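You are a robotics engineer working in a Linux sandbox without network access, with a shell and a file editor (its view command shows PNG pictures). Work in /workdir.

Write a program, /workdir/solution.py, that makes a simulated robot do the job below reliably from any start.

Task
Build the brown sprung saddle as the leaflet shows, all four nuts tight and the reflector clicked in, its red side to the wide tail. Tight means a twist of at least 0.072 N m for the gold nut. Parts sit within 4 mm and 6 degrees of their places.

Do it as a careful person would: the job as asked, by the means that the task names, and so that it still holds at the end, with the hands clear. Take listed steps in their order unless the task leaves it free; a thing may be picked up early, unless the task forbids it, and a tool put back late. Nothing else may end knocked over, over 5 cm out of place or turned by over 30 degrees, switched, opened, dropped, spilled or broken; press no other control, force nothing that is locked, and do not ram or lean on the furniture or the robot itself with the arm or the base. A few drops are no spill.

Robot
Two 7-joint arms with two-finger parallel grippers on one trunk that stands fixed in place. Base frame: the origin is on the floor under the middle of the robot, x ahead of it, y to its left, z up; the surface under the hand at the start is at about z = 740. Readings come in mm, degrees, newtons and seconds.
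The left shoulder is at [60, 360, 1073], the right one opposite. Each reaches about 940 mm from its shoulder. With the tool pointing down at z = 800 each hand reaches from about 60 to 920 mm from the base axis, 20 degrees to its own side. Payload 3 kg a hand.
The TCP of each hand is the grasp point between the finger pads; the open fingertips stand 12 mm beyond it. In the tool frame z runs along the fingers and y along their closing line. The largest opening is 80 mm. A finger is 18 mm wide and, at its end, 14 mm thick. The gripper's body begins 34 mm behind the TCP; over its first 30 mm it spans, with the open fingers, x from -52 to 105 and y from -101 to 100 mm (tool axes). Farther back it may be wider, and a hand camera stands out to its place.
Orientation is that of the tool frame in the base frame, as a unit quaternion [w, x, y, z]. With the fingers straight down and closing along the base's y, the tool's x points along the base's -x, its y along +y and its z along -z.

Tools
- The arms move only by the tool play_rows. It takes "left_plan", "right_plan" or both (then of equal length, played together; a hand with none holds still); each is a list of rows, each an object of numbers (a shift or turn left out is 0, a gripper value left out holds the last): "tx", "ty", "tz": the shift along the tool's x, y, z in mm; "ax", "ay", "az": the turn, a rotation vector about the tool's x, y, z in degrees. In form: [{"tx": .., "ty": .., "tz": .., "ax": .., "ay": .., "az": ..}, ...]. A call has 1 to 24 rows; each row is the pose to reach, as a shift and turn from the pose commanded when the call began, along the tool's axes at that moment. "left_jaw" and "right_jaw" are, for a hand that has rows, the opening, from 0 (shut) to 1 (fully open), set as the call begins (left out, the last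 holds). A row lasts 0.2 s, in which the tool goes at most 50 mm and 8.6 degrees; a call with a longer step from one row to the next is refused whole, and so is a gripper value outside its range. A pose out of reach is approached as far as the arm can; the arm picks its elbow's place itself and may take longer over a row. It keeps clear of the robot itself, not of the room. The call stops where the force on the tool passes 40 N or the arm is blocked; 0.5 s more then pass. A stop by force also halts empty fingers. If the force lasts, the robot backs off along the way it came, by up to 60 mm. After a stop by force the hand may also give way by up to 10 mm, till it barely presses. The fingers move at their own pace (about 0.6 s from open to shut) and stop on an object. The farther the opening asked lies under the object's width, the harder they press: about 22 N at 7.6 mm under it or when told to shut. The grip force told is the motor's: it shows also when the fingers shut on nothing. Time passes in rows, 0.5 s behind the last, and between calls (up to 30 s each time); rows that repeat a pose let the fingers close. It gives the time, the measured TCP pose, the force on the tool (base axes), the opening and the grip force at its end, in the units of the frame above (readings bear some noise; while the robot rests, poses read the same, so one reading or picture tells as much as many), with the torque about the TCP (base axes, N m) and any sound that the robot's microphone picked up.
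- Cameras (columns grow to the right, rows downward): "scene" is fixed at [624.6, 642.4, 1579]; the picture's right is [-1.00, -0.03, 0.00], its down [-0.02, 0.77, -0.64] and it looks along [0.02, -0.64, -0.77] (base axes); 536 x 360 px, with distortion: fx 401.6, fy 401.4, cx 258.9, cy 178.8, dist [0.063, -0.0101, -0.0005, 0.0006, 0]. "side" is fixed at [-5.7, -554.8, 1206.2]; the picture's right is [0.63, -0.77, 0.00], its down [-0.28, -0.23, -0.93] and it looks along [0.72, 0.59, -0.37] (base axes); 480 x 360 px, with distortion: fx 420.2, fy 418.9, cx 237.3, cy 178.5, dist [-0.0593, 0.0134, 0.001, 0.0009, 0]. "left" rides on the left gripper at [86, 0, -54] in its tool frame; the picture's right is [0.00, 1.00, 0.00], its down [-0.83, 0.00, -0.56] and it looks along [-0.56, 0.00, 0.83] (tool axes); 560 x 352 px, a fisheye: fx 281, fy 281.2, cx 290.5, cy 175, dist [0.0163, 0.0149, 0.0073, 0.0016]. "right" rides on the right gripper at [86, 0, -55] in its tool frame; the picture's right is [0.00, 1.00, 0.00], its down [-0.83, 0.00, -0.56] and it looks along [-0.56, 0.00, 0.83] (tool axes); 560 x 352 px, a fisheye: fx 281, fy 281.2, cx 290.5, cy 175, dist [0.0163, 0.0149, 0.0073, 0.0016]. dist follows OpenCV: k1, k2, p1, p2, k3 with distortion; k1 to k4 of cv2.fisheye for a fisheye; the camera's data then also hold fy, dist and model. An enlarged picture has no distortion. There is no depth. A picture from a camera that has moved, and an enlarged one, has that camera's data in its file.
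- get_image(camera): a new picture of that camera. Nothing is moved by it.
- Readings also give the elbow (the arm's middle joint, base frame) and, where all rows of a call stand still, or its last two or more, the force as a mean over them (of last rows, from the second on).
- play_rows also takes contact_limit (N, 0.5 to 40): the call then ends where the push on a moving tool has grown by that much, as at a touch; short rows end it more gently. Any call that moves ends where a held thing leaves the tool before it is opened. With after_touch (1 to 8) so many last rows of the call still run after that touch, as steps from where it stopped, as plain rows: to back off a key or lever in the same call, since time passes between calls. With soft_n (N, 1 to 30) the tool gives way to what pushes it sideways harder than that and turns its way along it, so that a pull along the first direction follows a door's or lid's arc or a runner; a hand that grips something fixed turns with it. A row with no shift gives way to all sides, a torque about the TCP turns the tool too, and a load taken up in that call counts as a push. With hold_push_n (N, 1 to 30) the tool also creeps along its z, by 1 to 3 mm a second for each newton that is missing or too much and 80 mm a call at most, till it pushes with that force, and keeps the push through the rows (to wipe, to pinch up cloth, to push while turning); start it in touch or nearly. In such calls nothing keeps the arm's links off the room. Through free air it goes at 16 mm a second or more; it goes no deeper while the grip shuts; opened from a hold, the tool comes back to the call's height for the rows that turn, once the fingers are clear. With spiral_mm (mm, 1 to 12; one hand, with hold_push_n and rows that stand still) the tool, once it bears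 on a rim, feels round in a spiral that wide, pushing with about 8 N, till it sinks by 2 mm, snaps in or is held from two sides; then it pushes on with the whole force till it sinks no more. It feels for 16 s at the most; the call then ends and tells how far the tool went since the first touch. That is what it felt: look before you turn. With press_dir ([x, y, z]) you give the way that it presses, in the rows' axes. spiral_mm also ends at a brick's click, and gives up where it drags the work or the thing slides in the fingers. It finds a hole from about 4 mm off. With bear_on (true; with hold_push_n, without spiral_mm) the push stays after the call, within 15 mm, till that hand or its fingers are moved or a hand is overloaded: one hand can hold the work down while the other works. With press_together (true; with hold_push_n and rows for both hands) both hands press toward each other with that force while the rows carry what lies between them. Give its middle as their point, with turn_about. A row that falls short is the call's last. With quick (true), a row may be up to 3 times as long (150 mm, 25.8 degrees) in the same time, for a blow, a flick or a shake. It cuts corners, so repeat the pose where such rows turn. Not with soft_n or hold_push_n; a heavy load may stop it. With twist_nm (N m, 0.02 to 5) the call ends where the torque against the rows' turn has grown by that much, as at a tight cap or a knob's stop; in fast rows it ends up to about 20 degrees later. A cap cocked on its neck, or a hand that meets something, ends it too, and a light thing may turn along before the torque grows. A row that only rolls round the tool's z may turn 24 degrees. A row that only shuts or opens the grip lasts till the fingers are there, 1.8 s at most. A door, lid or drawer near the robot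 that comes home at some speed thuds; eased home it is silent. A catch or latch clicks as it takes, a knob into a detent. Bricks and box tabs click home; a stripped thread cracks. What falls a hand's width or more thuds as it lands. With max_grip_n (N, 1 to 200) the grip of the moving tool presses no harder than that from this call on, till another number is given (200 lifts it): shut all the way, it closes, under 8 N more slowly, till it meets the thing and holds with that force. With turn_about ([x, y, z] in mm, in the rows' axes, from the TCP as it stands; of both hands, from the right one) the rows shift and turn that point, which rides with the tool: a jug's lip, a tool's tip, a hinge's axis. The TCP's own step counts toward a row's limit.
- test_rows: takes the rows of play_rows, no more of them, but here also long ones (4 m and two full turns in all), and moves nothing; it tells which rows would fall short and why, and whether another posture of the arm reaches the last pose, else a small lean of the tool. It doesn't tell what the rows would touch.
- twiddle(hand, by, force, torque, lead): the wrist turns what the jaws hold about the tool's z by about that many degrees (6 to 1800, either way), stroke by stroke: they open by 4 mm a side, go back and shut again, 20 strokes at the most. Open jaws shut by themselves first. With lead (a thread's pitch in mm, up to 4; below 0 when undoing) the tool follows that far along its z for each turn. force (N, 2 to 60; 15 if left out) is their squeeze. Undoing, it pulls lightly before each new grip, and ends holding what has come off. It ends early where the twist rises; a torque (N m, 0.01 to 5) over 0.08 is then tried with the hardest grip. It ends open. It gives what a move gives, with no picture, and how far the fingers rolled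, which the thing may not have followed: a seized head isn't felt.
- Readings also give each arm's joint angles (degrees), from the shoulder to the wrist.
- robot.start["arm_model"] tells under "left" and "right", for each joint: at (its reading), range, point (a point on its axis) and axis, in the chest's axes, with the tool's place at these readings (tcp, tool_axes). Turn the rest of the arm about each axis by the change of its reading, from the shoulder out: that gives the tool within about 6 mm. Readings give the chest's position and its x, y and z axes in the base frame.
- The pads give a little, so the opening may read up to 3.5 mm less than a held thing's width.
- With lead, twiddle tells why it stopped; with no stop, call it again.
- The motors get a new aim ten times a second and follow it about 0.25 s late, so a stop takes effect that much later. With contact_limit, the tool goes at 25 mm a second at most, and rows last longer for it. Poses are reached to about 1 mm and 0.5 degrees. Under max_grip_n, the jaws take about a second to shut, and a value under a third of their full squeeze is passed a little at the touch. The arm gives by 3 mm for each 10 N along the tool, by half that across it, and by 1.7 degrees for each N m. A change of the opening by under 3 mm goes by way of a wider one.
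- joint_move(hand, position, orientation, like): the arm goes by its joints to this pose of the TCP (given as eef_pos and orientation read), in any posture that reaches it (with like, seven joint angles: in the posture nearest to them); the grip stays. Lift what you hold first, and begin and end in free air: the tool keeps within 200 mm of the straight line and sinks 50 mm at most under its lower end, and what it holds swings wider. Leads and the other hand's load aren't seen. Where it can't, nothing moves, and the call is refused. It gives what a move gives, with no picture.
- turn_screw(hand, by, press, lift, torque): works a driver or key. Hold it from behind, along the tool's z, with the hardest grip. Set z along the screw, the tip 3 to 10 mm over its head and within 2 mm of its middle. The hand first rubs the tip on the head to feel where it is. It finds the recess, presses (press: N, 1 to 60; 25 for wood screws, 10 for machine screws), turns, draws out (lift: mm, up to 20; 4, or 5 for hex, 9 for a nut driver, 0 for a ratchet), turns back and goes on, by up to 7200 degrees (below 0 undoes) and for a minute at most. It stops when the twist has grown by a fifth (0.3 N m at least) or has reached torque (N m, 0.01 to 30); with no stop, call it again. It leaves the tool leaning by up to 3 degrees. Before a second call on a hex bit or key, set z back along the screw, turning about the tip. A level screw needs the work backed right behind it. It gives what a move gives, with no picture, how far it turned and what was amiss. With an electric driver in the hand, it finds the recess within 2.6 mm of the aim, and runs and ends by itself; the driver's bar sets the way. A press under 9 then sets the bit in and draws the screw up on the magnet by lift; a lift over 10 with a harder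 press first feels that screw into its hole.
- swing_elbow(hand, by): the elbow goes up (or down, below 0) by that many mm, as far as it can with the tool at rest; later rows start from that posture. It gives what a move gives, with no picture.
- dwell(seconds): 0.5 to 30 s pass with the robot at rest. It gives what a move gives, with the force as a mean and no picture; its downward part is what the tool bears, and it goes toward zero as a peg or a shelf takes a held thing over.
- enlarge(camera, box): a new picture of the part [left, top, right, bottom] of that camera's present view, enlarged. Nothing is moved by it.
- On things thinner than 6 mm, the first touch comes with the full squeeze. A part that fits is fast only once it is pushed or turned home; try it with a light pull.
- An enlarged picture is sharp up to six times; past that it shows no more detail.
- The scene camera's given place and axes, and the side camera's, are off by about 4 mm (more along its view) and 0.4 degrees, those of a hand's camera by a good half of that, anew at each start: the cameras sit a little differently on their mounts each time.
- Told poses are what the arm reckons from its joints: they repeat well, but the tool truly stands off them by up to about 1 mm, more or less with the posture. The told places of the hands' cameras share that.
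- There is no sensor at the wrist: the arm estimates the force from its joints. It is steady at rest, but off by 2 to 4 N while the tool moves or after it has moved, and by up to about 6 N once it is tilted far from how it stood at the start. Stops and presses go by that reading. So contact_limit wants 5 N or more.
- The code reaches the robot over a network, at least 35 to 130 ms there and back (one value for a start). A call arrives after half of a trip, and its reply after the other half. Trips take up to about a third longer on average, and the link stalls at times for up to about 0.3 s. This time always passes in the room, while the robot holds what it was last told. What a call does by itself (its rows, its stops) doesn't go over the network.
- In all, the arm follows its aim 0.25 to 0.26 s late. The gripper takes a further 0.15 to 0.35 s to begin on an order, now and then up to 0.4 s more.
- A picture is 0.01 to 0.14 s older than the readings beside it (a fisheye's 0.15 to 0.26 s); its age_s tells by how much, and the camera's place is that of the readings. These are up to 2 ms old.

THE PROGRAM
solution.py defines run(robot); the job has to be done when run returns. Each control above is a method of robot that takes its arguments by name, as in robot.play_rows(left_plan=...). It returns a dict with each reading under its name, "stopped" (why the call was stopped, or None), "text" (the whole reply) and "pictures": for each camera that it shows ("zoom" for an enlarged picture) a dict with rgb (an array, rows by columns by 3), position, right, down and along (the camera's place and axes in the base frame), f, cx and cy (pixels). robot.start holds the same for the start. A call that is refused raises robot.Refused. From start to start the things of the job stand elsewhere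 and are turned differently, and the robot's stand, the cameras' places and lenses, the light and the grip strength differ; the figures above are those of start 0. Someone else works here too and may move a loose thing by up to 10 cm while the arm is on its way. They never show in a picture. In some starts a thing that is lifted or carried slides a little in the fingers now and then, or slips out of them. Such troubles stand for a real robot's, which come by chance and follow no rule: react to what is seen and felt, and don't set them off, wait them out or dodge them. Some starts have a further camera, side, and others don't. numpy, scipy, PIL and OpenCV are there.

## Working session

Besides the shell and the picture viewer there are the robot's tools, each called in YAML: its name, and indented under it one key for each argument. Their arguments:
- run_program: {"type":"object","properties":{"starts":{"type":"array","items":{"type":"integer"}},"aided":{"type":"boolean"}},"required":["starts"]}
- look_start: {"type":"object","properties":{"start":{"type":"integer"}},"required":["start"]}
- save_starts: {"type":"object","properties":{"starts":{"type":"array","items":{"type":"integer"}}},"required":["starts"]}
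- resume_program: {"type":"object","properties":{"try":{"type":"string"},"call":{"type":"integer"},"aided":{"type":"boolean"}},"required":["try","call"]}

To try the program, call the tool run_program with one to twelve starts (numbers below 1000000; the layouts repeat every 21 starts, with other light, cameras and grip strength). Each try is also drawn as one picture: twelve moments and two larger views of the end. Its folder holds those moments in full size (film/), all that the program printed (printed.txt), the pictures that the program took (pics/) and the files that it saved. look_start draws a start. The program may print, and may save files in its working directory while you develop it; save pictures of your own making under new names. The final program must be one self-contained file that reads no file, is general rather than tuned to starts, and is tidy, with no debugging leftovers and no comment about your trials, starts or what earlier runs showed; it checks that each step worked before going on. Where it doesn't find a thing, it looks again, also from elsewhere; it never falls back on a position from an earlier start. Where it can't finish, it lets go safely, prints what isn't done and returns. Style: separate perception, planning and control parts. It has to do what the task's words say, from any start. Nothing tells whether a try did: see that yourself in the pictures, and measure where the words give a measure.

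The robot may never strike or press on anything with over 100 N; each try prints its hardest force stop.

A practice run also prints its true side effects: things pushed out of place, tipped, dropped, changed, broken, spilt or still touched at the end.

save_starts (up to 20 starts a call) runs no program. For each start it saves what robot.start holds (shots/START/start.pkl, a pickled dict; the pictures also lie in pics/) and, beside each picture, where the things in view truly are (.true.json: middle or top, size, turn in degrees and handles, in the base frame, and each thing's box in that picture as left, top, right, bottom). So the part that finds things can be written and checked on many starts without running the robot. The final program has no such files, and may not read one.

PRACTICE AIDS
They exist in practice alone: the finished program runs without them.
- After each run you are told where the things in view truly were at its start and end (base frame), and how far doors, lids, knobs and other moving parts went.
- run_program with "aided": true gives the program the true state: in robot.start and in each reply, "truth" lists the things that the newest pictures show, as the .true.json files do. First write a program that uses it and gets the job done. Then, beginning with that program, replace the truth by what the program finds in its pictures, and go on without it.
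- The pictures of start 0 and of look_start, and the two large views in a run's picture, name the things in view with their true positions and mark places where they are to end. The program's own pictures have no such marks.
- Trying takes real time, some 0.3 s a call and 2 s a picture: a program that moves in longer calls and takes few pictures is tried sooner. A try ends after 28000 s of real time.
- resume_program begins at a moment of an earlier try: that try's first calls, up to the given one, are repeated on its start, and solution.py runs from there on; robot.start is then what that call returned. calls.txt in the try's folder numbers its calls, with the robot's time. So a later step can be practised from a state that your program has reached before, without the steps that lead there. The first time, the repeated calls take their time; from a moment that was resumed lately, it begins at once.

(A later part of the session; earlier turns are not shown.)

View /tmp/a.png

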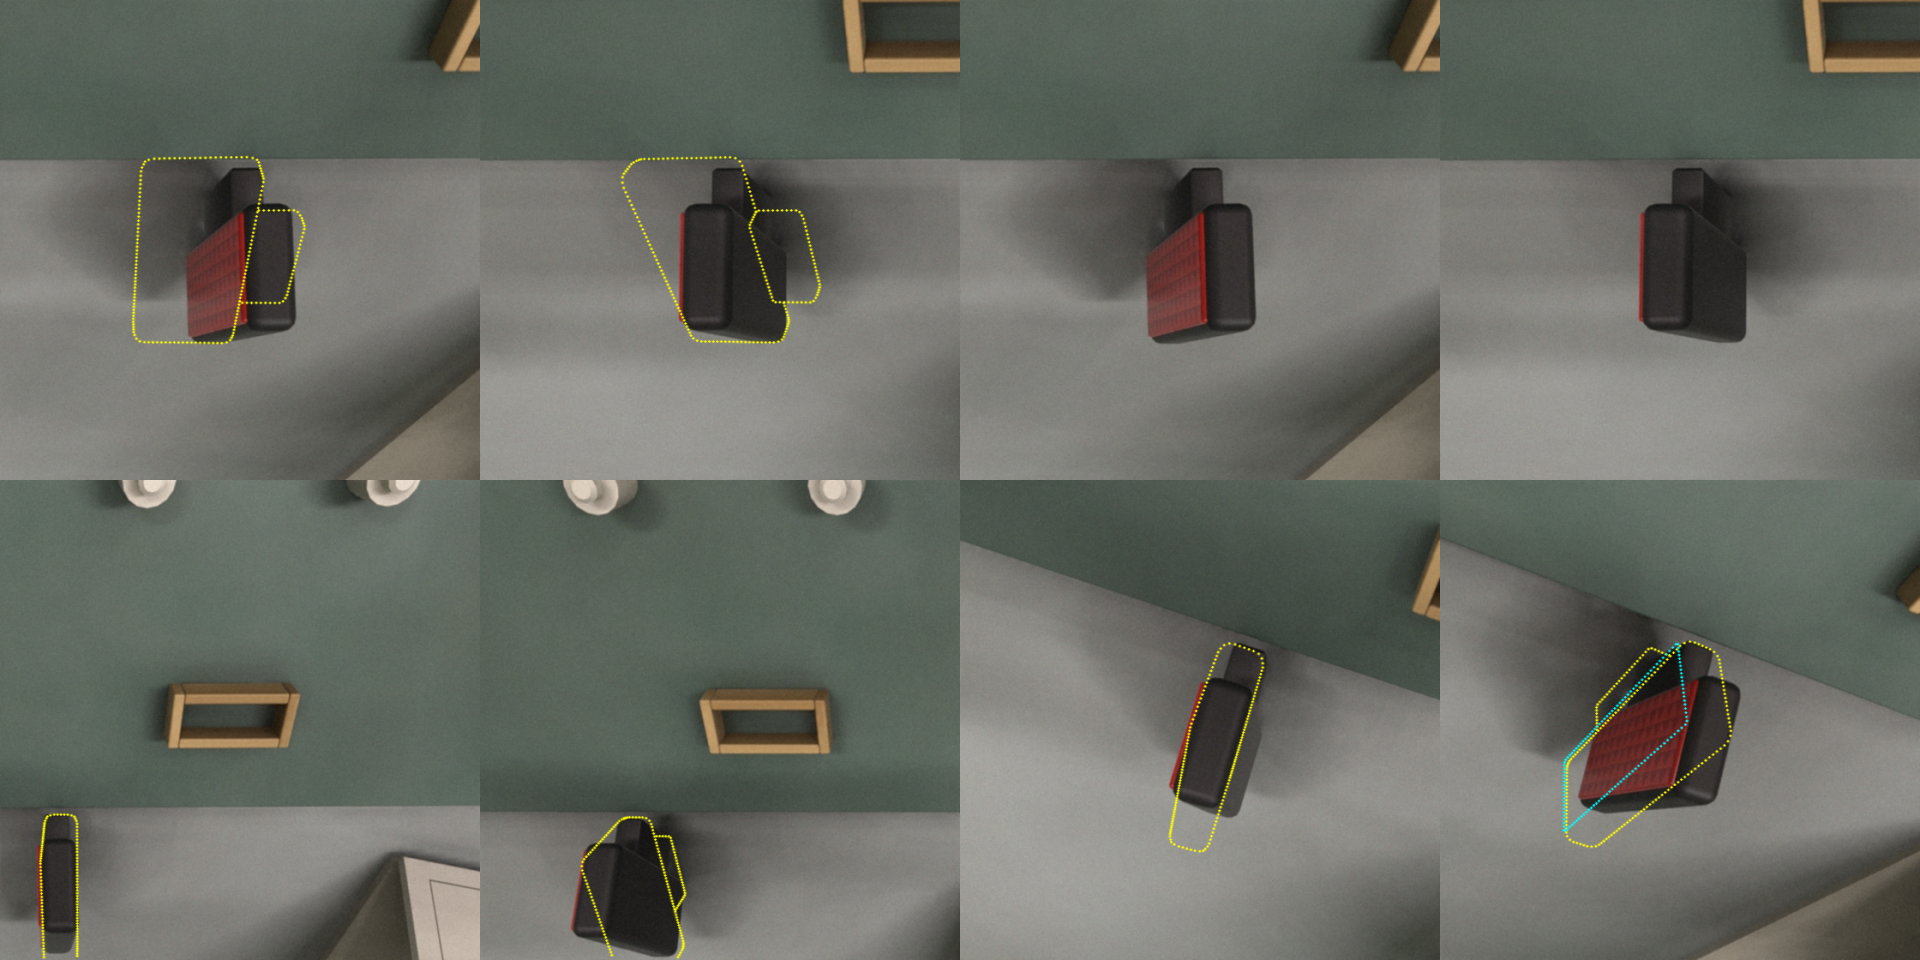

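```bash
cd /workdir; ls; wc -l src/*.py; cat src/00_head.py src/10_model.py
```

```text
dev
pics
runs
shots
solution.py
src
src_016
src_021
src_023
start0
view
    82 src/00_head.py
   150 src/10_model.py
   292 src/12_things.py
   207 src/20_view.py
   128 src/24_scene.py
   246 src/26_find.py
   429 src/30_plan.py
   133 src/40_arm.py
   125 src/42_crew.py
   286 src/44_job.py
  2078 total
"""Builds the sprung saddle: springs, caps, rail frame, nuts and reflector, in the leaflet's order.

The file has four parts: the shapes of the things, perception, planning and control.
Lengths are in mm and angles in degrees; poses are 4 x 4 matrices in the robot's base frame.
"""
import copy
import functools
import itertools

import cv2
import numpy as np
from scipy.spatial import ConvexHull
from scipy.spatial.transform import Rotation

UP = np.array([0.0, 0.0, 1.0])
DOWN = np.diag([-1.0, 1.0, -1.0, 1.0])  # a tool that points down and closes along y


def unit(v):
    v = np.asarray(v, float)
    return v / np.maximum(np.linalg.norm(v, axis=-1, keepdims=True), 1e-9)


def pose(at=(0, 0, 0), turn=(0, 0, 0)):
    """The pose at a place, turned by a rotation vector or a rotation matrix."""
    T = np.eye(4)
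    T[:3, :3] = turn if np.ndim(turn) == 2 else Rotation.from_rotvec(turn, degrees=True).as_matrix()
    T[:3, 3] = at
    return T


def spin(degrees):
    return pose(turn=(0, 0, degrees))


def tipped(degrees):
    return pose(turn=(0, degrees, 0))


def inverse(T):
    return np.linalg.inv(T)


def carry(T, points):
    """Points given in the frame T, expressed in T's parent frame."""
    return np.asarray(points, float) @ T[:3, :3].T + T[:3, 3]


def shifted(T, by):
    return pose(by) @ T


def rotvec(T):
    return Rotation.from_matrix(T[:3, :3]).as_rotvec(degrees=True)


def angle(a, b):
    return float(np.degrees(np.arccos(np.clip(unit(a) @ unit(b), -1, 1))))


def heading(v):
    return float(np.degrees(np.arctan2(v[1], v[0])))


def wrapped(degrees, period=360.0):
    return (degrees + period / 2) % period - period / 2


def distance(A, B):
    return float(np.linalg.norm(A[:3, 3] - B[:3, 3]))


def twist_between(A, B):
    return float(np.linalg.norm(rotvec(inverse(A) @ B)))


def swing(a, b):
    """The smallest turn that brings direction a onto direction b."""
    axis = np.cross(a, b)
    if np.linalg.norm(axis) < 1e-9:
        axis = np.cross(a, [0.6, 0.8, 0.1])
    return pose(turn=unit(axis) * angle(a, b))


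# ======================================================================================================================
# Shapes: what the things look like, as edges that a camera can find
# ======================================================================================================================

ANY, YELLOW, DARK, RED, BRIGHT, SHINY = range(6)  # how a thing looks, and so what lies on the inner side of its edges


def ring(radius, z, sides=32, centre=(0, 0), phase=0.0):
    a = np.radians(phase) + np.arange(sides) * 2 * np.pi / sides
    return np.c_[centre[0] + radius * np.cos(a), centre[1] + radius * np.sin(a), np.full(sides, float(z))]


def lathe(profile, sides=32, centre=(0, 0)):
    """The corners of a turned body, from (radius, height) pairs."""
    return np.vstack([ring(r, z, sides, centre) for r, z in profile])


def block(xs, ys, zs):
    return np.array(list(itertools.product(xs, ys, zs)), float)


def around(centre, radius):
    """Points on a ball."""
    return centre + radius * unit([p for p in itertools.product((-1, 0, 1), repeat=3) if any(p)])


def along(a, b, spacing):
    n = max(1, int(round(np.linalg.norm(b - a) / spacing)))
    return a + np.outer((np.arange(n) + 0.5) / n, b - a)


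def faces_of(corners):
    """The distinct face planes of the corners' convex hull, as outward normal and offset."""
    return np.unique(np.round(ConvexHull(corners).equations, 5), axis=0)


def behind_faces(planes, points, eye, slack=0.15):
    """Which points are hidden from the eye by the convex body with these face planes."""
    start = points @ planes[:, :3].T + planes[:, 3] + slack
    rate = (eye - points) @ planes[:, :3].T
    t = -start / np.where(np.abs(rate) < 1e-9, 1e-9, rate)
    enter = np.where(rate < 0, t, 0).max(1)
    leave = np.where(rate >= 0, t, 1).min(1)
    return np.maximum(enter, 0) < np.minimum(leave, 1)


def off_segment(points, a, b):
    """How far each point lies from the segment between a and b."""
    share = np.clip((points - a) @ (b - a) / ((b - a) @ (b - a)), 0, 1)
    return np.linalg.norm(points - a - np.outer(share, b - a), axis=1)


class Shape:
    """A thing made of convex bodies, lines drawn on them and round wires."""

    def __init__(self, spacing):
        self.spacing = spacing
        self.edges = np.empty((0, 14))  # point, tangent, the two faces' normals, kind as outline, kind as crease
        self.wires = np.empty((0, 8))  # point, tangent, radius, kind
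        self.bodies = []  # the face planes and the corners of each

    def _add(self, a, b, n1, n2, outline, crease):
        points = along(a, b, self.spacing)
        rest = np.r_[unit(b - a), n1, n2, outline, crease]
        self.edges = np.vstack([self.edges, np.c_[points, np.tile(rest, (len(points), 1))]])

    def body(self, corners, outline=-1, crease=-1, keep=None):
        """Adds a convex body, with edges of the given kinds (-1 for none) wherever keep accepts their middle."""
        hull = ConvexHull(corners)
        self.bodies.append((faces_of(corners), corners))
        for i, (simplex, neighbours) in enumerate(zip(hull.simplices, hull.neighbors)):
            for k, j in enumerate(neighbours):
                n1, n2 = hull.equations[i, :3], hull.equations[j, :3]
                a, b = corners[np.delete(simplex, k)]
                if j > i and n1 @ n2 < 0.99999 and max(outline, crease) >= 0 and (keep is None or keep((a + b) / 2)):
                    self._add(a, b, n1, n2, outline, crease if n1 @ n2 < 0.82 else -1)
        return self

    def line(self, points, facing, kind=ANY, closed=True):
        """Adds a line on a face; seen from that face's side, the inner side lies to the left of its run."""
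        points = np.asarray(points, float)
        for a, b in list(zip(points, np.roll(points, -1, 0)))[:None if closed else -1]:
            outward = 0.01 * unit(np.cross(b - a, facing))
            self._add(a, b, facing + outward, facing + outward, -1, kind)
        return self

    def wire(self, points, radius, kind=ANY):
        for a, b in zip(points[:-1], points[1:]):
            middles = along(np.asarray(a, float), np.asarray(b, float), self.spacing)
            rest = np.r_[unit(np.subtract(b, a)), radius, kind]
            self.wires = np.vstack([self.wires, np.c_[middles, np.tile(rest, (len(middles), 1))]])
        return self

    def corners(self):
        return np.vstack([corners for _, corners in self.bodies] + [self.wires[:, :3]])

    def before_dark(self):
        """The same shape for a background that may be darker than its dark edges."""
        shape = copy.deepcopy(self)
        for kinds in (shape.edges[:, 12:], shape.wires[:, 7:]):
            kinds[kinds == DARK] = ANY
        return shape

    def balls(self):
        """The middle and radius of a ball round each body."""
        middles = [corners.mean(0) for _, corners in self.bodies]
        radii = [np.linalg.norm(corners - m, axis=1).max() for (_, corners), m in zip(self.bodies, middles)]
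        return np.reshape(middles, (-1, 3)), np.array(radii)

    def hides(self, points, eye):
        """Which points this shape hides from the eye; all in the shape's own frame."""
        hidden = np.zeros(len(points), bool)
        if not len(points):
            return hidden
        middle = points.mean(0)
        spread = np.linalg.norm(points - middle, axis=1).max()
        for k in np.flatnonzero(off_segment(self.balls[0], middle, eye) < self.balls[1] + spread):
            hidden |= behind_faces(self.bodies[k][0], points, eye)
        wires = self.wires[off_segment(self.wires[:, :3], middle, eye) < self.wires[:, 6] + spread]
        if len(wires):
            rays, centres = unit(points - eye), wires[:, :3] - eye
            depth = rays @ centres.T
            miss = (centres ** 2).sum(1) - depth ** 2
            nearer = depth < np.linalg.norm(points - eye, axis=1)[:, None] - wires[:, 6]
            hidden |= (nearer & (miss < (0.9 * wires[:, 6]) ** 2)).any(1)
        return hidden

    def contour(self, eye):
        """The edges seen from the eye: points, tangents, outward normals across the line of sight, and kinds."""
        E, W = self.edges, self.wires
        sight = eye - E[:, :3]
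        front1, front2 = (E[:, 6:9] * sight).sum(1) > 0, (E[:, 9:12] * sight).sum(1) > 0
        kinds = np.where(front1 != front2, E[:, 12], np.where(front1, E[:, 13], -1))
        E, sight, kinds = E[kinds >= 0], sight[kinds >= 0], kinds[kinds >= 0]
        normals = unit(np.cross(E[:, 3:6], sight))
        mean = E[:, 6:9] + E[:, 9:12]
        drawn = (E[:, 6:9] == E[:, 9:12]).all(1, keepdims=True)
        outward = np.where(drawn, np.cross(E[:, 3:6], sight), mean)
        normals *= np.sign((normals * outward).sum(1))[:, None]
        W = np.vstack([W, W * [1, 1, 1, -1, -1, -1, 1, 1]])
        across = unit(np.cross(W[:, 3:6], eye - W[:, :3]))
        points = np.vstack([E[:, :3], W[:, :3] + across * W[:, 6:7]])
        tangents, normals = np.vstack([E[:, 3:6], W[:, 3:6]]), np.vstack([normals, across])
        kinds = np.r_[kinds, W[:, 7]].astype(int)
        seen = ~self.hides(points, eye)
        return points[seen], tangents[seen], normals[seen], kinds[seen]
```

```bash
cd /workdir; cat src/12_things.py src/20_view.py
```

```text
# The saddle's frame lies on its white floor, with x toward the nose; the board's frame coincides with it at the start.
TABLE_TOP = 740.0  # in the base frame
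TABLE, BOARD, STUD_TOP, SOCKET = -90.0, -78.0, 67.0, -108.0
STUDS = [(-60.0, 55.0), (-60.0, -55.0), (58.0, 33.0), (58.0, -33.0)]
PITCH, THREAD_START, NUT_SEAT = 1.25, 70.6, 63.0  # a nut's middle when it meets its stud, and when it is home
BOARD_SLAB = block((-160, 160), (-360, 360), (TABLE, BOARD))
HALF_OUTLINE = [(-145, 12), (-138, 42), (-120, 72), (-100, 90), (-60, 109), (-25, 115), (10, 110), (50, 96), (100, 72),
                (130, 52), (141, 34), (143, 12)]
OUTLINE = np.array([(x, -y, 0.0) for x, y in HALF_OUTLINE] + [(x, y, 0.0) for x, y in HALF_OUTLINE[::-1]])


def shell_shape(rim_kind=-1):
    """The saddle's body with its brown rim."""
    rim = OUTLINE - 10.5 * unit(np.cross(np.roll(OUTLINE, -1, 0) - np.roll(OUTLINE, 1, 0), UP))
    layers = [OUTLINE * share + z * UP for share, z in ((0.97, -2), (1.0, -18), (0.88, -50), (0.55, -75))]
    return Shape(6).body(np.vstack(layers)).wire(np.vstack([rim, rim[:1]]), 10.5, rim_kind)


def studs_shape():
    """What stands on the saddle's floor: the four studs on their bosses, and the reflector's socket."""
    shape = Shape(1.5)
    for stud, boss in zip(STUDS, (15.4, 15.4, 11.15, 11.15)):
        shape.body(lathe([(4, 8), (4, STUD_TOP - 1.6), (3, STUD_TOP)], 16, stud), ANY, keep=lambda m: m[2] > 9)
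        shape.body(lathe([(boss, 0), (boss, 4.1), (boss - 2.7, 8)], 24, stud), ANY, ANY, keep=lambda m: m[2] > 4)
    shape.body(block((SOCKET - 7.2, SOCKET + 7.2), (-16.3, 16.3), (0, 10)), ANY, ANY, keep=lambda m: m[2] > 9)
    return shape.line(block((SOCKET - 4.35, SOCKET + 4.35), (-13.3, 13.3), (10,))[[0, 2, 3, 1]], UP, DARK)


def posts_shape():
    """The dark posts of the jig that holds the saddle."""
    shape = Shape(6)
    for (x, y), side in itertools.product(((-115, 90), (65, 104)), (1, -1)):
        shape.body(lathe([(8, BOARD), (8, -16)], 12, (x, side * y)))
    return shape


def board_shape():
    """The work board with its jig posts, pegs and rests."""
    shape = posts_shape().body(BOARD_SLAB)
    for x0, x1 in ((3, 34), (123, 150)):
        shape.body(block((x0, x1), (165, 326), (BOARD, BOARD + 9)))
    for peg in ((-41, 186), (-41, 260), (-50, -185), (-50, -250)):
        shape.body(lathe([(8, BOARD), (8, BOARD + 6)], 12, peg))
    for post in itertools.product((10, 62), (-190, -245)):
        shape.body(lathe([(5, BOARD), (5, BOARD + 12)], 12, post))
    return shape.body(block((115, 134), (-233, -197), (BOARD, BOARD + 9)))


def leaflet_shape():
    """The leaflet on its stand; the frame lies on the table under the middle of its lower edge."""
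    sheet = np.array([(0, 211, 9), (0, -211, 9), (150, -211, 269), (150, 211, 269)], float)
    stand = np.vstack([sheet + (0.5, 0, 0), sheet * (1, 1, 0) + (0.5, 0, 0)])
    return Shape(12).body(stand).line(sheet, unit((-260, 0, 150)), BRIGHT)


def spring_shape(radius):
    turns = np.linspace(-2.5, 2.5, 141)
    heights = np.interp(turns, [-2.5, -1.73, 1.73, 2.5], [-21.4, -18.4, 18.4, 21.4])
    angles = 2 * np.pi * (turns + 2.5)
    return Shape(4).wire(np.c_[radius * np.cos(angles), radius * np.sin(angles), heights], 2.25)


def cap_shape(radius, spigot):
    shape = Shape(1.5).body(lathe([(radius, -1.4), (radius, 5.1), (radius - 0.9, 6)]), YELLOW, ANY)
    shape.body(lathe([(spigot, -6), (spigot, -1.4)]), ANY, ANY, keep=lambda m: m[2] < -2)
    return shape.line(ring(4.5, 6, 20), UP).line(ring(4.5, -6, 20)[::-1], -UP)


def nut_shape():
    """The flanged nut, with a pair of flats facing along y."""
    shape = Shape(0.8).body(lathe([(8.7, -4), (8.7, -3.33), (6.5, -2.2)], 24), YELLOW)
    shape.body(np.vstack([ring(13.1 / np.sqrt(3), z, 6) for z in (-3.5, 3.6)]), YELLOW, ANY)
    return shape.line(ring(4.2, 3.6, 20), UP).line(ring(4.2, -4, 20)[::-1], -UP)


def rail_shape():
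    shape = Shape(2.0).wire([(59, -21, 0), (59, 21, 0)], 2.8, DARK)
    for side in (1, -1):
        for eye in ((-59, 55 * side), (59, 33 * side)):
            loop = ring(8.2, 0, 20, eye)
            shape.wire(np.vstack([loop, loop[:1]]), 2.8, DARK)
        for run in ([(-62.5, 43.5, 0), (-69.8, 20, 0), (-69.8, 0, 0)],
                    [(-51.1, 46, 0.4), (-43.5, 37.2, 0.9), (-26.8, 21.4, 11.7), (28.3, 21.4, 11.7), (43.1, 24, 0.8)]):
            shape.wire(np.array(run) * (1, side, 1), 2.8, DARK)
    return shape


def reflector_shape():
    """The reflector, tab down, with its red side toward -x."""
    shape = Shape(1.2).body(np.vstack([around(c, 2.5) for c in block((-2.7, 2.7), (-25.3, 25.3), (-5.4, 17.5))]), DARK)
    tab = [block((-3.3, 3.3), (-12.6, 12.6), (-18.8, -7.9)), block((-2.1, 2.1), (-11.4, 11.4), (-20,))]
    shape.body(np.vstack(tab), DARK)
    return shape.line(block((-6,), (25.7, -25.7), (-6.6, 18))[[0, 2, 3, 1]], np.array([-1.0, 0, 0]), RED)


SHELL, RIM, STUDS_SHAPE = shell_shape(), shell_shape(RED), studs_shape()
JIG_POSTS, WORK_BOARD, LEAFLET = posts_shape(), board_shape(), leaflet_shape()

# The hand, in the tool's frame.
FINGERTIP, WIDEST = 12.0, 80.0
FINGERS_BOX, SURVEY_BOX = (140, 220, 440, 352), (100, 0, 480, 270)  # parts of the hand camera's picture
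MOUNT = pose((85.7, 0, -54.6), np.array([[0, -0.8268, -0.5625], [1, 0, 0], [0, -0.5625, 0.8268]]))
PALM = [np.vstack([block((-17, 17), (-103, 103), (-34,)), block((-32, 32), (-103, 103), (-110,))]),
        np.vstack([block((-52, -27), (-16, 16), (z,)) for z in (-42, -82)]),
        np.vstack([block((72, 108), (-13, 13), (-43,)), block((25, 108), (-13, 13), (-100,))])]


def finger_blocks(inner, outer):
    """The space that a finger sweeps between two openings, as the pad's and the shank's eight corners."""
    near, far = inner / 2, outer / 2
    return (np.vstack([block((-9, 9), (near, far + 14), (z,)) for z in (FINGERTIP, -7)]),
            np.vstack([block((-10, 10), (near + 4, far + 19), (-7,)), block((-11, 11), (near + 8, far + 27), (-38,))]))


@functools.lru_cache(maxsize=None)
def hand_shape(opening):
    """What the hand hides from its own camera."""
    shape = Shape(5).body(PALM[0] + (3, 0, 1))
    for side, corners in itertools.product((1, -1), finger_blocks(opening, opening)):
        shape.body(np.vstack([corners + c for c in block((-1, 1.5), (-0.5, 2), (-1.5, 1))]) * (1, side, 1))
    return shape


def pads_shape(opening):
    """The dark pads' outline as the camera sees it, about the camera's place."""
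    shape = Shape(0.5)
    runs = [((10.07, 1.5, 8.81), (10.07, 7.5, 8.81)), ((10.19, 8.13, 6.51), (10.86, 8.03, -6.55)),
            ((10.89, 6.69, -6.81), (-5.84, 6.72, -6.77)), ((-5.84, 6.2, -6.77), (-5.84, 1.0, -6.77))]
    for side, run in itertools.product((1, -1), runs):
        ends = (np.array(run) + (0, opening / 2, 0)) * (1, side, 1) - MOUNT[:3, 3]
        shape.line(ends[::-side], np.array([0.6, 0, -0.8]), DARK, closed=False)
    return shape


def grip_pose(turn, lean, height, past=0.0, aside=0.0):
    """The tool's pose in a part's frame: it closes across the part's axis, its tips reaching past that height on it."""
    if past == 0:  # a leaning pad's low corner is kept from sinking far
        aside = np.clip(aside + lean / 8, -5, 5)
    return spin(turn) @ pose((0, 0, height), (0, lean, 0)) @ DOWN @ pose((aside, 0, past - FINGERTIP))


def grips(width, turns, leans, holds, lean_cost=0.1):
    """The ways to grip a part, as (pose, width, cost); a hold is (height, past, aside, cost)."""
    holds = [(grip_pose(0, lean, *hold), cost + min(abs(lean), 45) * lean_cost)
             for lean, (*hold, cost) in itertools.product(leans, holds)]
    return [(spin(turn) @ grip, width, cost) for turn in turns for grip, cost in holds]


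def both_ways(*angles):
    return (0, *angles, *(-a for a in angles))


class Kind:
    """A sort of loose part: how it looks, how it comes to rest, how it is gripped and where it belongs."""

    turns = None  # for a part that may sit at any turn about its axis: at how many turns its grips are listed
    wobble, whirl = 6, 0  # how far, in tilt and in turn, it may lie off a guess
    echoes = [pose()]  # small moves after which many of its edges lie on edges again
    faintest, doubtful, sure = 0.2, 0.25, 0.45  # the least score on a chart and support to count; a close view's good support
    false_peaks, runner_up = 5, 0.5  # how many other things may outscore it on a chart; the share of the best score worth trying
    skews = ()  # turns of the hand against a grip that the closing fingers take out by turning the part
    steepest = 0.28  # how far from level the fingers may close on it, as a sine
    stands = (0,)  # in which of its rests it may be put down for a new grip
    presses, overshoot, slack = (12, 12), 2.5, 2.5  # the forces that seat it, how far to aim below, how high it may stay
    clicks = False  # whether it is heard to come home

    def __init__(self, name, shape, radius, rests, holds, seats, bulk=None):
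        self.name, self.shape, self.bulk, self.radius = name, shape, bulk or shape, radius
        self.rests = [pose((0, 0, height), turn) for turn, height in rests]
        self.grips, self.widths, self.costs = (np.array(column) for column in zip(*holds))
        self.seats = [pose(seat) for seat in seats]

    def variants(self, rest):
        """Moves of the part that leave its top view much as it is, but not its edges."""
        return [pose()]

    def aliases(self, at):
        """The poses that stand for the same lie of the part."""
        return [at]

    def support(self, fit):
        """How well a fit of its shape shows that the part is there."""
        return fit.support * min(1.0, len(fit.weights) / 40)

    def landmarks(self, seat):
        """The places on the saddle that a view must take in for lining the part up with its seat."""
        return [(*seat[:2, 3], STUD_TOP - 6)]


class Spring(Kind):
    look, entry, turns, whirl, faintest, doubtful = SHINY, STUD_TOP, 36, 15, 0.1, 0.35
    echoes = [pose((0, 0, rise), (0, 0, turn)) for rise in both_ways(4.5) for turn in range(0, 360, 45)]
    skews, stands, slack = [(roll, 0, 0) for roll in both_ways(8, 15)[1:]], (0, 1), 3.5

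    def __init__(self, name, radius, studs):
        holds = grips(2 * radius, range(0, 360, 10), both_ways(10, 20, 30, 38, 45, 52, 64, 77, 90),
                      [(13, 9.5, 0, 0), (2, 6, 0, 1), (16, 6, 0, 2)])
        super().__init__(name, spring_shape(radius - 2.45), radius, [((0, 0, 0), 23), ((0, 90, 0), radius)], holds,
                         [(x, y, 23) for x, y in studs], Shape(5).body(lathe([(radius, -23), (radius, 23)], 16)))

    def variants(self, rest):
        return [spin(turn) for turn in range(0, 360, 90)]

    def aliases(self, at):
        return sorted([at, at @ pose(turn=(180, 0, 0))], key=lambda T: -T[2, 2])

    def landmarks(self, seat):
        return super().landmarks(seat) + [(*seat[:2, 3], 8)]


class Cap(Kind):
    look, entry, turns, wobble, faintest = YELLOW, 26, 36, 18, 0.25
    steepest, slack = 0.45, 8.0  # far down its stud it may be let go, if the pads meet the spring first
    echoes = [pose((0, 0, 2.3), (0, 0, turn)) @ tipped(flip + tilt) @ pose((0, 0, -2.3)) for flip in (0, 180)
              for turn, tilt in [(0, 0)] + [(turn, 20) for turn in range(0, 360, 90)]]

    def __init__(self, name, radius, spigot, studs):
        holds = [(height, 0, aside, cost + abs(aside) / 4) for height, cost in ((-1.2, 0), (1, 1.5)) for aside in both_ways(4)]
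        super().__init__(name, cap_shape(radius, spigot), radius, [((0, 0, 0), 6), ((0, 180, 0), 6)],
                         grips(2 * radius, range(0, 360, 10), both_ways(7, 14, 21, 28, 35, 42), holds),
                         [(x, y, 47) for x, y in studs])


class Rail(Kind):
    look, entry, wobble, whirl, runner_up = DARK, 14, 2, 5, 0.85

    def __init__(self):
        super().__init__("rail frame", rail_shape(), 70, [((0, 0, 0), 3), ((180, 0, 0), 14)],
                         grips(48.6, (0, 180), both_ways(10, 20, 30), [(11.7, 14, 0, 0), (11.7, 8, 0, 1)]), [(-1, 0, 56)])

    def landmarks(self, seat):
        return [(*stud, STUD_TOP - 6) for stud in STUDS]


class Nut(Kind):
    look, entry, turns, wobble, whirl, faintest, sure = YELLOW, 8, 24, 3, 15, 0.08, 0.4
    echoes = [spin(turn) @ tipped(flip) for turn in (0, 20, 40) for flip in (0, 180)]
    presses, overshoot, slack = (8, 8), 5.0, 2.0

    def __init__(self):
        holds = []
        for turn in range(0, 360, 15):
            off_flats = abs(wrapped(turn, 60))
            width, cost = 13.0 * np.cos(np.radians(30 - off_flats)) / np.cos(np.radians(30)), 7 * (off_flats > 0)
            holds += grips(width, [turn], both_ways(7, 14, 21, 28, 35, 42), [(-0.9, 0, 0, cost), (0.5, 0, 0, cost + 4)], 0.25)
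        super().__init__("nut", nut_shape(), 8.7, [((0, 0, 0), 4), ((0, 180, 0), 4)], holds, [(x, y, NUT_SEAT) for x, y in STUDS])

    def variants(self, rest):
        return [spin(0), spin(30)]


class Reflector(Kind):
    look, entry, whirl, sure, false_peaks, runner_up = DARK, 10, 12, 0.5, 10, 0.0
    echoes = [pose((x, y, z)) for x, y, z in np.vstack([np.zeros(3), 4 * np.eye(3), -4 * np.eye(3)])]
    skews, stands = [(roll, 0, yaw) for roll in both_ways(8, 15, 21, 26, 31) for yaw in both_ways(14, 22, 30)][1:], (0, 1, 2)
    presses, overshoot, slack, clicks = (18, 24), 9.0, 1.5, True

    def __init__(self):
        leans = both_ways(10, 20, 30, 38, 45, 52)
        shallow = [(*hold, aside, cost) for *hold, cost in ((8, 1, 1.5), (13, 3, 3), (12, 1, 3)) for aside in (5, -5)]
        holds = (grips(55.6, (0, 180), leans, [(9, 9, 0, 0), (13, 5, 0, 1.5)] + shallow)
                 + grips(55.6, (0, 180), both_ways(40.5, 42.5)[1:], shallow)
                 + grips(55.6, (0, 180), both_ways(64, 77, 90, 103, 116, 128)[1:], [(6, 2.5, 0, 0)] + shallow[:2])
                 + grips(11.5, (90, 270), leans, [(9, 9, 0, 3), (14, 5, 0, 4)])
                 + [(shifted(grip, (0, end, 0)), width, cost) for end in (-26, 26)
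                    for grip, width, cost in grips(11.5, (90, 270), both_ways(*range(5, 46, 5)), [(15, 2, 0, 7)])]
                 + [(tipped(side) @ grip, width, cost) for side in (90, -90) for grip, width, cost
                    in grips(40, (90, 270), both_ways(10, 20, 30, 40), [(0, 2.5, 0, 2), (0, 0, 0, 4)])])
        super().__init__("reflector", reflector_shape(), 22, [((0, 0, 0), 20), ((0, 90, 0), 5.5), ((0, -90, 0), 6)], holds,
                         [(SOCKET, 0, 20)])
        self.steepest = np.minimum(0.55, 15.6 / self.widths)

    def variants(self, rest):
        """Seen aslant, or with its shadow beside it, a standing reflector charts like a lying one."""
        upright = [inverse(self.rests[rest]) @ self.rests[0] @ pose((x, 0, 0), (0, 0, turn))
                   for x in both_ways(8) for turn in (0, 180)]
        return upright * (rest < 2) + [pose(turn=(turn, 0, 0)) for turn in (0, 180)] * (rest > 0)

    def support(self, fit):
        """Any straight dark edge bears its long sides out, so its ends have to show as well."""
        return min(fit.support, 1.1 * fit.support_facing(fit.at[:3, 1]))

    def landmarks(self, seat):
        return [(SOCKET, -9, 10), (SOCKET, 9, 10)]


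WIDE_SPRING, SLIM_SPRING = Spring("wide spring", 21.4, STUDS[:2]), Spring("slim spring", 17.0, STUDS[2:])
LARGE_CAP, SMALL_CAP = Cap("large cap", 21.4, 14.0, STUDS[:2]), Cap("small cap", 17.0, 10.2, STUDS[2:])
RAIL, NUT, REFLECTOR = Rail(), Nut(), Reflector()
KINDS = [WIDE_SPRING, SLIM_SPRING, LARGE_CAP, SMALL_CAP, RAIL, NUT, REFLECTOR]  # in the leaflet's order


# ======================================================================================================================
# Perception
# ======================================================================================================================

class Lens:
    """A camera at one place: maps between points and pixels."""

    def __init__(self, frame, picture):
        self.frame = frame  # its axes are right, down and along
        self.eye = frame[:3, 3]
        self.f = np.array([picture["f"], picture.get("fy", picture["f"])])
        self.centre = np.array([picture["cx"], picture["cy"]]) - 0.5
        self.model, self.dist = picture.get("model"), picture.get("dist")
        self.size = np.array(picture["rgb"].shape[1::-1])

    def pixels(self, points):
        local = (np.atleast_2d(points) - self.eye) @ self.frame[:3, :3]
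        k = self.dist
        if self.model == "fisheye":
            r = np.maximum(np.hypot(local[:, 0], local[:, 1]), 1e-9)
            a = np.arctan2(r, local[:, 2])
            flat = local[:, :2] * (a * np.polyval([k[3], k[2], k[1], k[0], 1], a * a) / r)[:, None]
        else:
            flat = local[:, :2] / np.maximum(local[:, 2:], 1e-3)
            if self.model is not None:
                r2 = np.minimum((flat ** 2).sum(1, keepdims=True), 2.0)
                flat = flat * (1 + k[0] * r2 + k[1] * r2 ** 2)
        return flat * self.f + self.centre

    def covers(self, pixels, margin=2):
        return ((pixels >= margin) & (pixels <= self.size - 1 - margin)).all(-1)


class View(Lens):
    """A picture with its camera, and with the shapes that are known to stand in the way."""

    def __init__(self, frame, picture, screens=()):
        super().__init__(frame, picture)
        self.picture, self.rgb, self.screens = picture, picture["rgb"], list(screens)
        self._blurred = {}

    def moved(self, T):
        """The same view, told in another frame."""
        view = View(T @ self.frame, self.picture, [(shape, T @ at) for shape, at in self.screens])
        view._blurred = self._blurred
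        return view

    def sees(self, points, screens=()):
        seen = self.covers(self.pixels(points))
        for shape, at in self.screens + list(screens):
            back = inverse(at)
            seen[seen] = ~shape.hides(carry(back, points[seen]), carry(back, self.eye))
        return seen

    def sample(self, pixels, blur):
        """The colours at a two-dimensional array of pixels."""
        blur = round(2 ** (round(2 * np.log2(blur)) / 2), 2)
        if blur not in self._blurred:
            self._blurred[blur] = cv2.GaussianBlur(self.rgb.astype(np.float32), (0, 0), blur)
        return cv2.remap(self._blurred[blur], pixels.astype(np.float32), None, cv2.INTER_LINEAR,
                         borderMode=cv2.BORDER_REPLICATE)


def yellowness(rgb):
    warm = np.minimum(rgb[..., 0], rgb[..., 1])
    return (warm - rgb[..., 2]) / (warm + rgb[..., 2] + 20.0)


def redness(rgb):
    cool = np.maximum(rgb[..., 1], rgb[..., 2])
    return (rgb[..., 0] - cool) / (rgb[..., 0] + cool + 20.0)


class EdgeScan:
    """The edges that one view shows along short lines across a shape's contour."""

    HALF = 20  # samples to each side

    def __init__(self, shape, at, view, reach, screens):
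        points, tangents, normals, kinds = shape.contour(carry(inverse(at), view.eye))
        points, tangents, normals = carry(at, points), tangents @ at[:3, :3].T, normals @ at[:3, :3].T
        seen = view.sees(points, screens) if len(points) else np.zeros(0, bool)
        points, tangents, normals, kinds = points[seen], tangents[seen], normals[seen], kinds[seen]
        self.count = len(points)
        if not self.count:
            return
        self.pixels = pixels = view.pixels(points)
        run = unit(view.pixels(points + 0.1 * tangents) - pixels)
        out = (view.pixels(points + 0.1 * normals) - pixels) / 0.1
        across = run[:, ::-1] * [1, -1]
        scale = (across * out).sum(1)
        self.across = across = across * np.sign(scale)[:, None]
        self.scale = np.maximum(np.abs(scale), 1e-3)
        self.step = max(reach * np.median(self.scale) / self.HALF, 0.6)
        self.slopes = np.c_[normals, np.radians(np.cross(points - at[:3, 3], normals))]  # mm outward per mm or degree
        self.strength, self.offset = self._edges(view, pixels, run, across, kinds, shape.spacing)

    def _edges(self, view, pixels, run, across, kinds, spacing):
        """For each sample of each line: how clear an edge peaks there, and its exact offset in mm."""
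        steps = np.arange(-self.HALF - 2, self.HALF + 3)
        lines = pixels[:, None] + across[:, None] * (steps * self.step)[:, None]
        blur = max(0.7 * self.step, 0.8)
        aside = run[:, None] * np.clip(0.35 * spacing * np.median(self.scale), 1.0, 4.0)
        strips = [view.sample(lines + k * aside, blur) for k in (-1, 0, 1)]
        rgb = sum(strips) / 3
        gain = 1.25 * np.hypot(blur, 1.0) / self.step

        def rise(values):
            return (values[:, 2:] - values[:, :-2]) * gain

        light = rise(np.log(rgb + 15))
        askew = np.abs(np.log((strips[2] + 15) / (strips[0] + 15))[:, 1:-1]).mean(2)
        askew *= gain * self.step / np.linalg.norm(aside[0, 0])
        contrast = np.choose(kinds[:, None], [np.sqrt((light ** 2).mean(2)) / 0.07, -rise(yellowness(rgb)) / 0.12,
                                              light.mean(2) / 0.12, -rise(redness(rgb)) / 0.12, -light.mean(2) / 0.07])
        before, here, after = contrast[:, :-2], contrast[:, 1:-1], contrast[:, 2:]
        peak = (here > before) & (here >= after) & (here > 0) & view.covers(lines[:, 2:-2], 0)
        straight = np.where(kinds[:, None] == ANY, 1 / (1 + (askew[:, 1:-1] / (0.07 * np.abs(here) + 1e-6)) ** 4), 1)
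        strength = peak * straight * here ** 2 / (1 + here ** 2) * (0.8 + 0.2 * np.minimum(here / 8, 1))
        fine = np.where(peak, 0.5 * (before - after) / np.minimum(before - 2 * here + after, -1e-9), 0)
        return strength, (steps[2:-2] + fine) * self.step / self.scale[:, None]

    def reward(self):
        """For each sample of each line, how much better than by chance an edge would lie there."""
        spread = np.zeros_like(self.strength)
        for k in range(-3, 4):
            spread = np.maximum(spread, np.roll(np.pad(self.strength, ((0, 0), (3, 3))), k, 1)[:, 3:-3] * np.exp(-k * k / 4))
        return np.pad(spread - spread.mean(1, keepdims=True), ((0, 0), (1, 1)))

    def nearest(self, expected, tolerance):
        """For each line, the offset of the likeliest edge near the expected one, and its weight."""
        width = np.maximum(tolerance, 0.8 / self.scale)[:, None]
        weights = self.strength * np.exp(-0.5 * ((self.offset - expected[:, None]) / width) ** 2)
        best, rows = weights.argmax(1), np.arange(self.count)
        return self.offset[rows, best], weights[rows, best]


class Fit:
    """A pose found for a shape, with the share of its contour that the pictures bear out."""

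    def __init__(self, at, weights=np.zeros(1), normals=np.zeros((1, 3))):
        self.at, self.weights, self.normals = at, weights, normals
        self.support = float(weights.mean())

    def support_facing(self, way):
        """The same share for the edges that face most nearly along a way; a few edges count for little."""
        facing_ = np.abs(self.normals @ way) > 0.7 * np.abs(self.normals @ way).max()
        return self.weights[facing_].sum() / (facing_.sum() + 12)


def nudged(at, delta):
    return pose(at[:3, 3] + delta[:3], pose(turn=delta[3:])[:3, :3] @ at[:3, :3])


def search_shift(scans, freedom, drift):
    """The shift and turn, within about its freedom, that lays the contours best on the scans' edges."""
    random = np.random.default_rng(0)
    reward = np.vstack([scan.reward() for scan in scans]).astype(np.float32)
    slopes = np.vstack([scan.slopes * (scan.scale / scan.step)[:, None] for scan in scans]).astype(np.float32)
    chosen = random.permutation(len(reward))[:400]
    reward, slopes = reward[chosen], slopes[chosen]
    rows = np.arange(len(reward)) * reward.shape[1]
    kept, noise = np.zeros((1, 6)), random.standard_normal((1500, 6)) * freedom
    for _ in range(7):
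        tries = np.vstack([kept, kept[random.integers(len(kept), size=len(noise))] + noise])
        index = np.clip(np.rint(tries.astype(np.float32) @ slopes.T) + EdgeScan.HALF + 1, 0, reward.shape[1] - 1)
        gain = reward.ravel()[index.astype(np.int32) + rows].mean(1) - drift(tries)
        kept = tries[np.argsort(-gain)[:25]]
        noise = random.standard_normal((500, 6)) * np.abs(noise).mean(0) * 0.7
    return kept[0]


def fit_shape(shape, guess, views, freedom, reach, screens=(), tolerance=0.25):
    """Lays a shape on the edges of the views.

    freedom gives how far the guess may be off, along and about the base axes; reach is how far its contour may be off.
    """
    freedom = np.maximum(np.asarray(freedom, float), 1e-4)
    at, first_reach = guess, reach

    def scanned(width):
        return [scan for scan in (EdgeScan(shape, at, view, width, screens) for view in views) if scan.count]

    def strayed():
        return np.r_[at[:3, 3] - guess[:3, 3], rotvec(at @ inverse(guess))]

    while reach > 5 * tolerance:
        scans, so_far = scanned(reach), strayed()
        if not scans:
            return Fit(guess)
        at = nudged(at, search_shift(scans, freedom * (reach / first_reach) ** 0.7,
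                                     lambda tries: 0.003 * (((tries + so_far) / freedom) ** 2).sum(1)))
        reach /= 2.2
    for width in (2.5 * tolerance, 1.5 * tolerance, tolerance):
        scans = scanned(6 * tolerance)
        if not scans:
            return Fit(guess)
        slopes, so_far, delta = np.vstack([scan.slopes for scan in scans]), strayed(), np.zeros(6)
        for _ in range(4):
            offsets, weights = np.hstack([scan.nearest(scan.slopes @ delta, width) for scan in scans])
            weighted = slopes * weights[:, None] / (3 * tolerance) ** 2
            delta = np.linalg.solve(weighted.T @ slopes + np.diag(freedom ** -2.0),
                                    weighted.T @ offsets - so_far / freedom ** 2)
        at = nudged(at, delta)
    return Fit(at, weights, slopes[:, :3])
```

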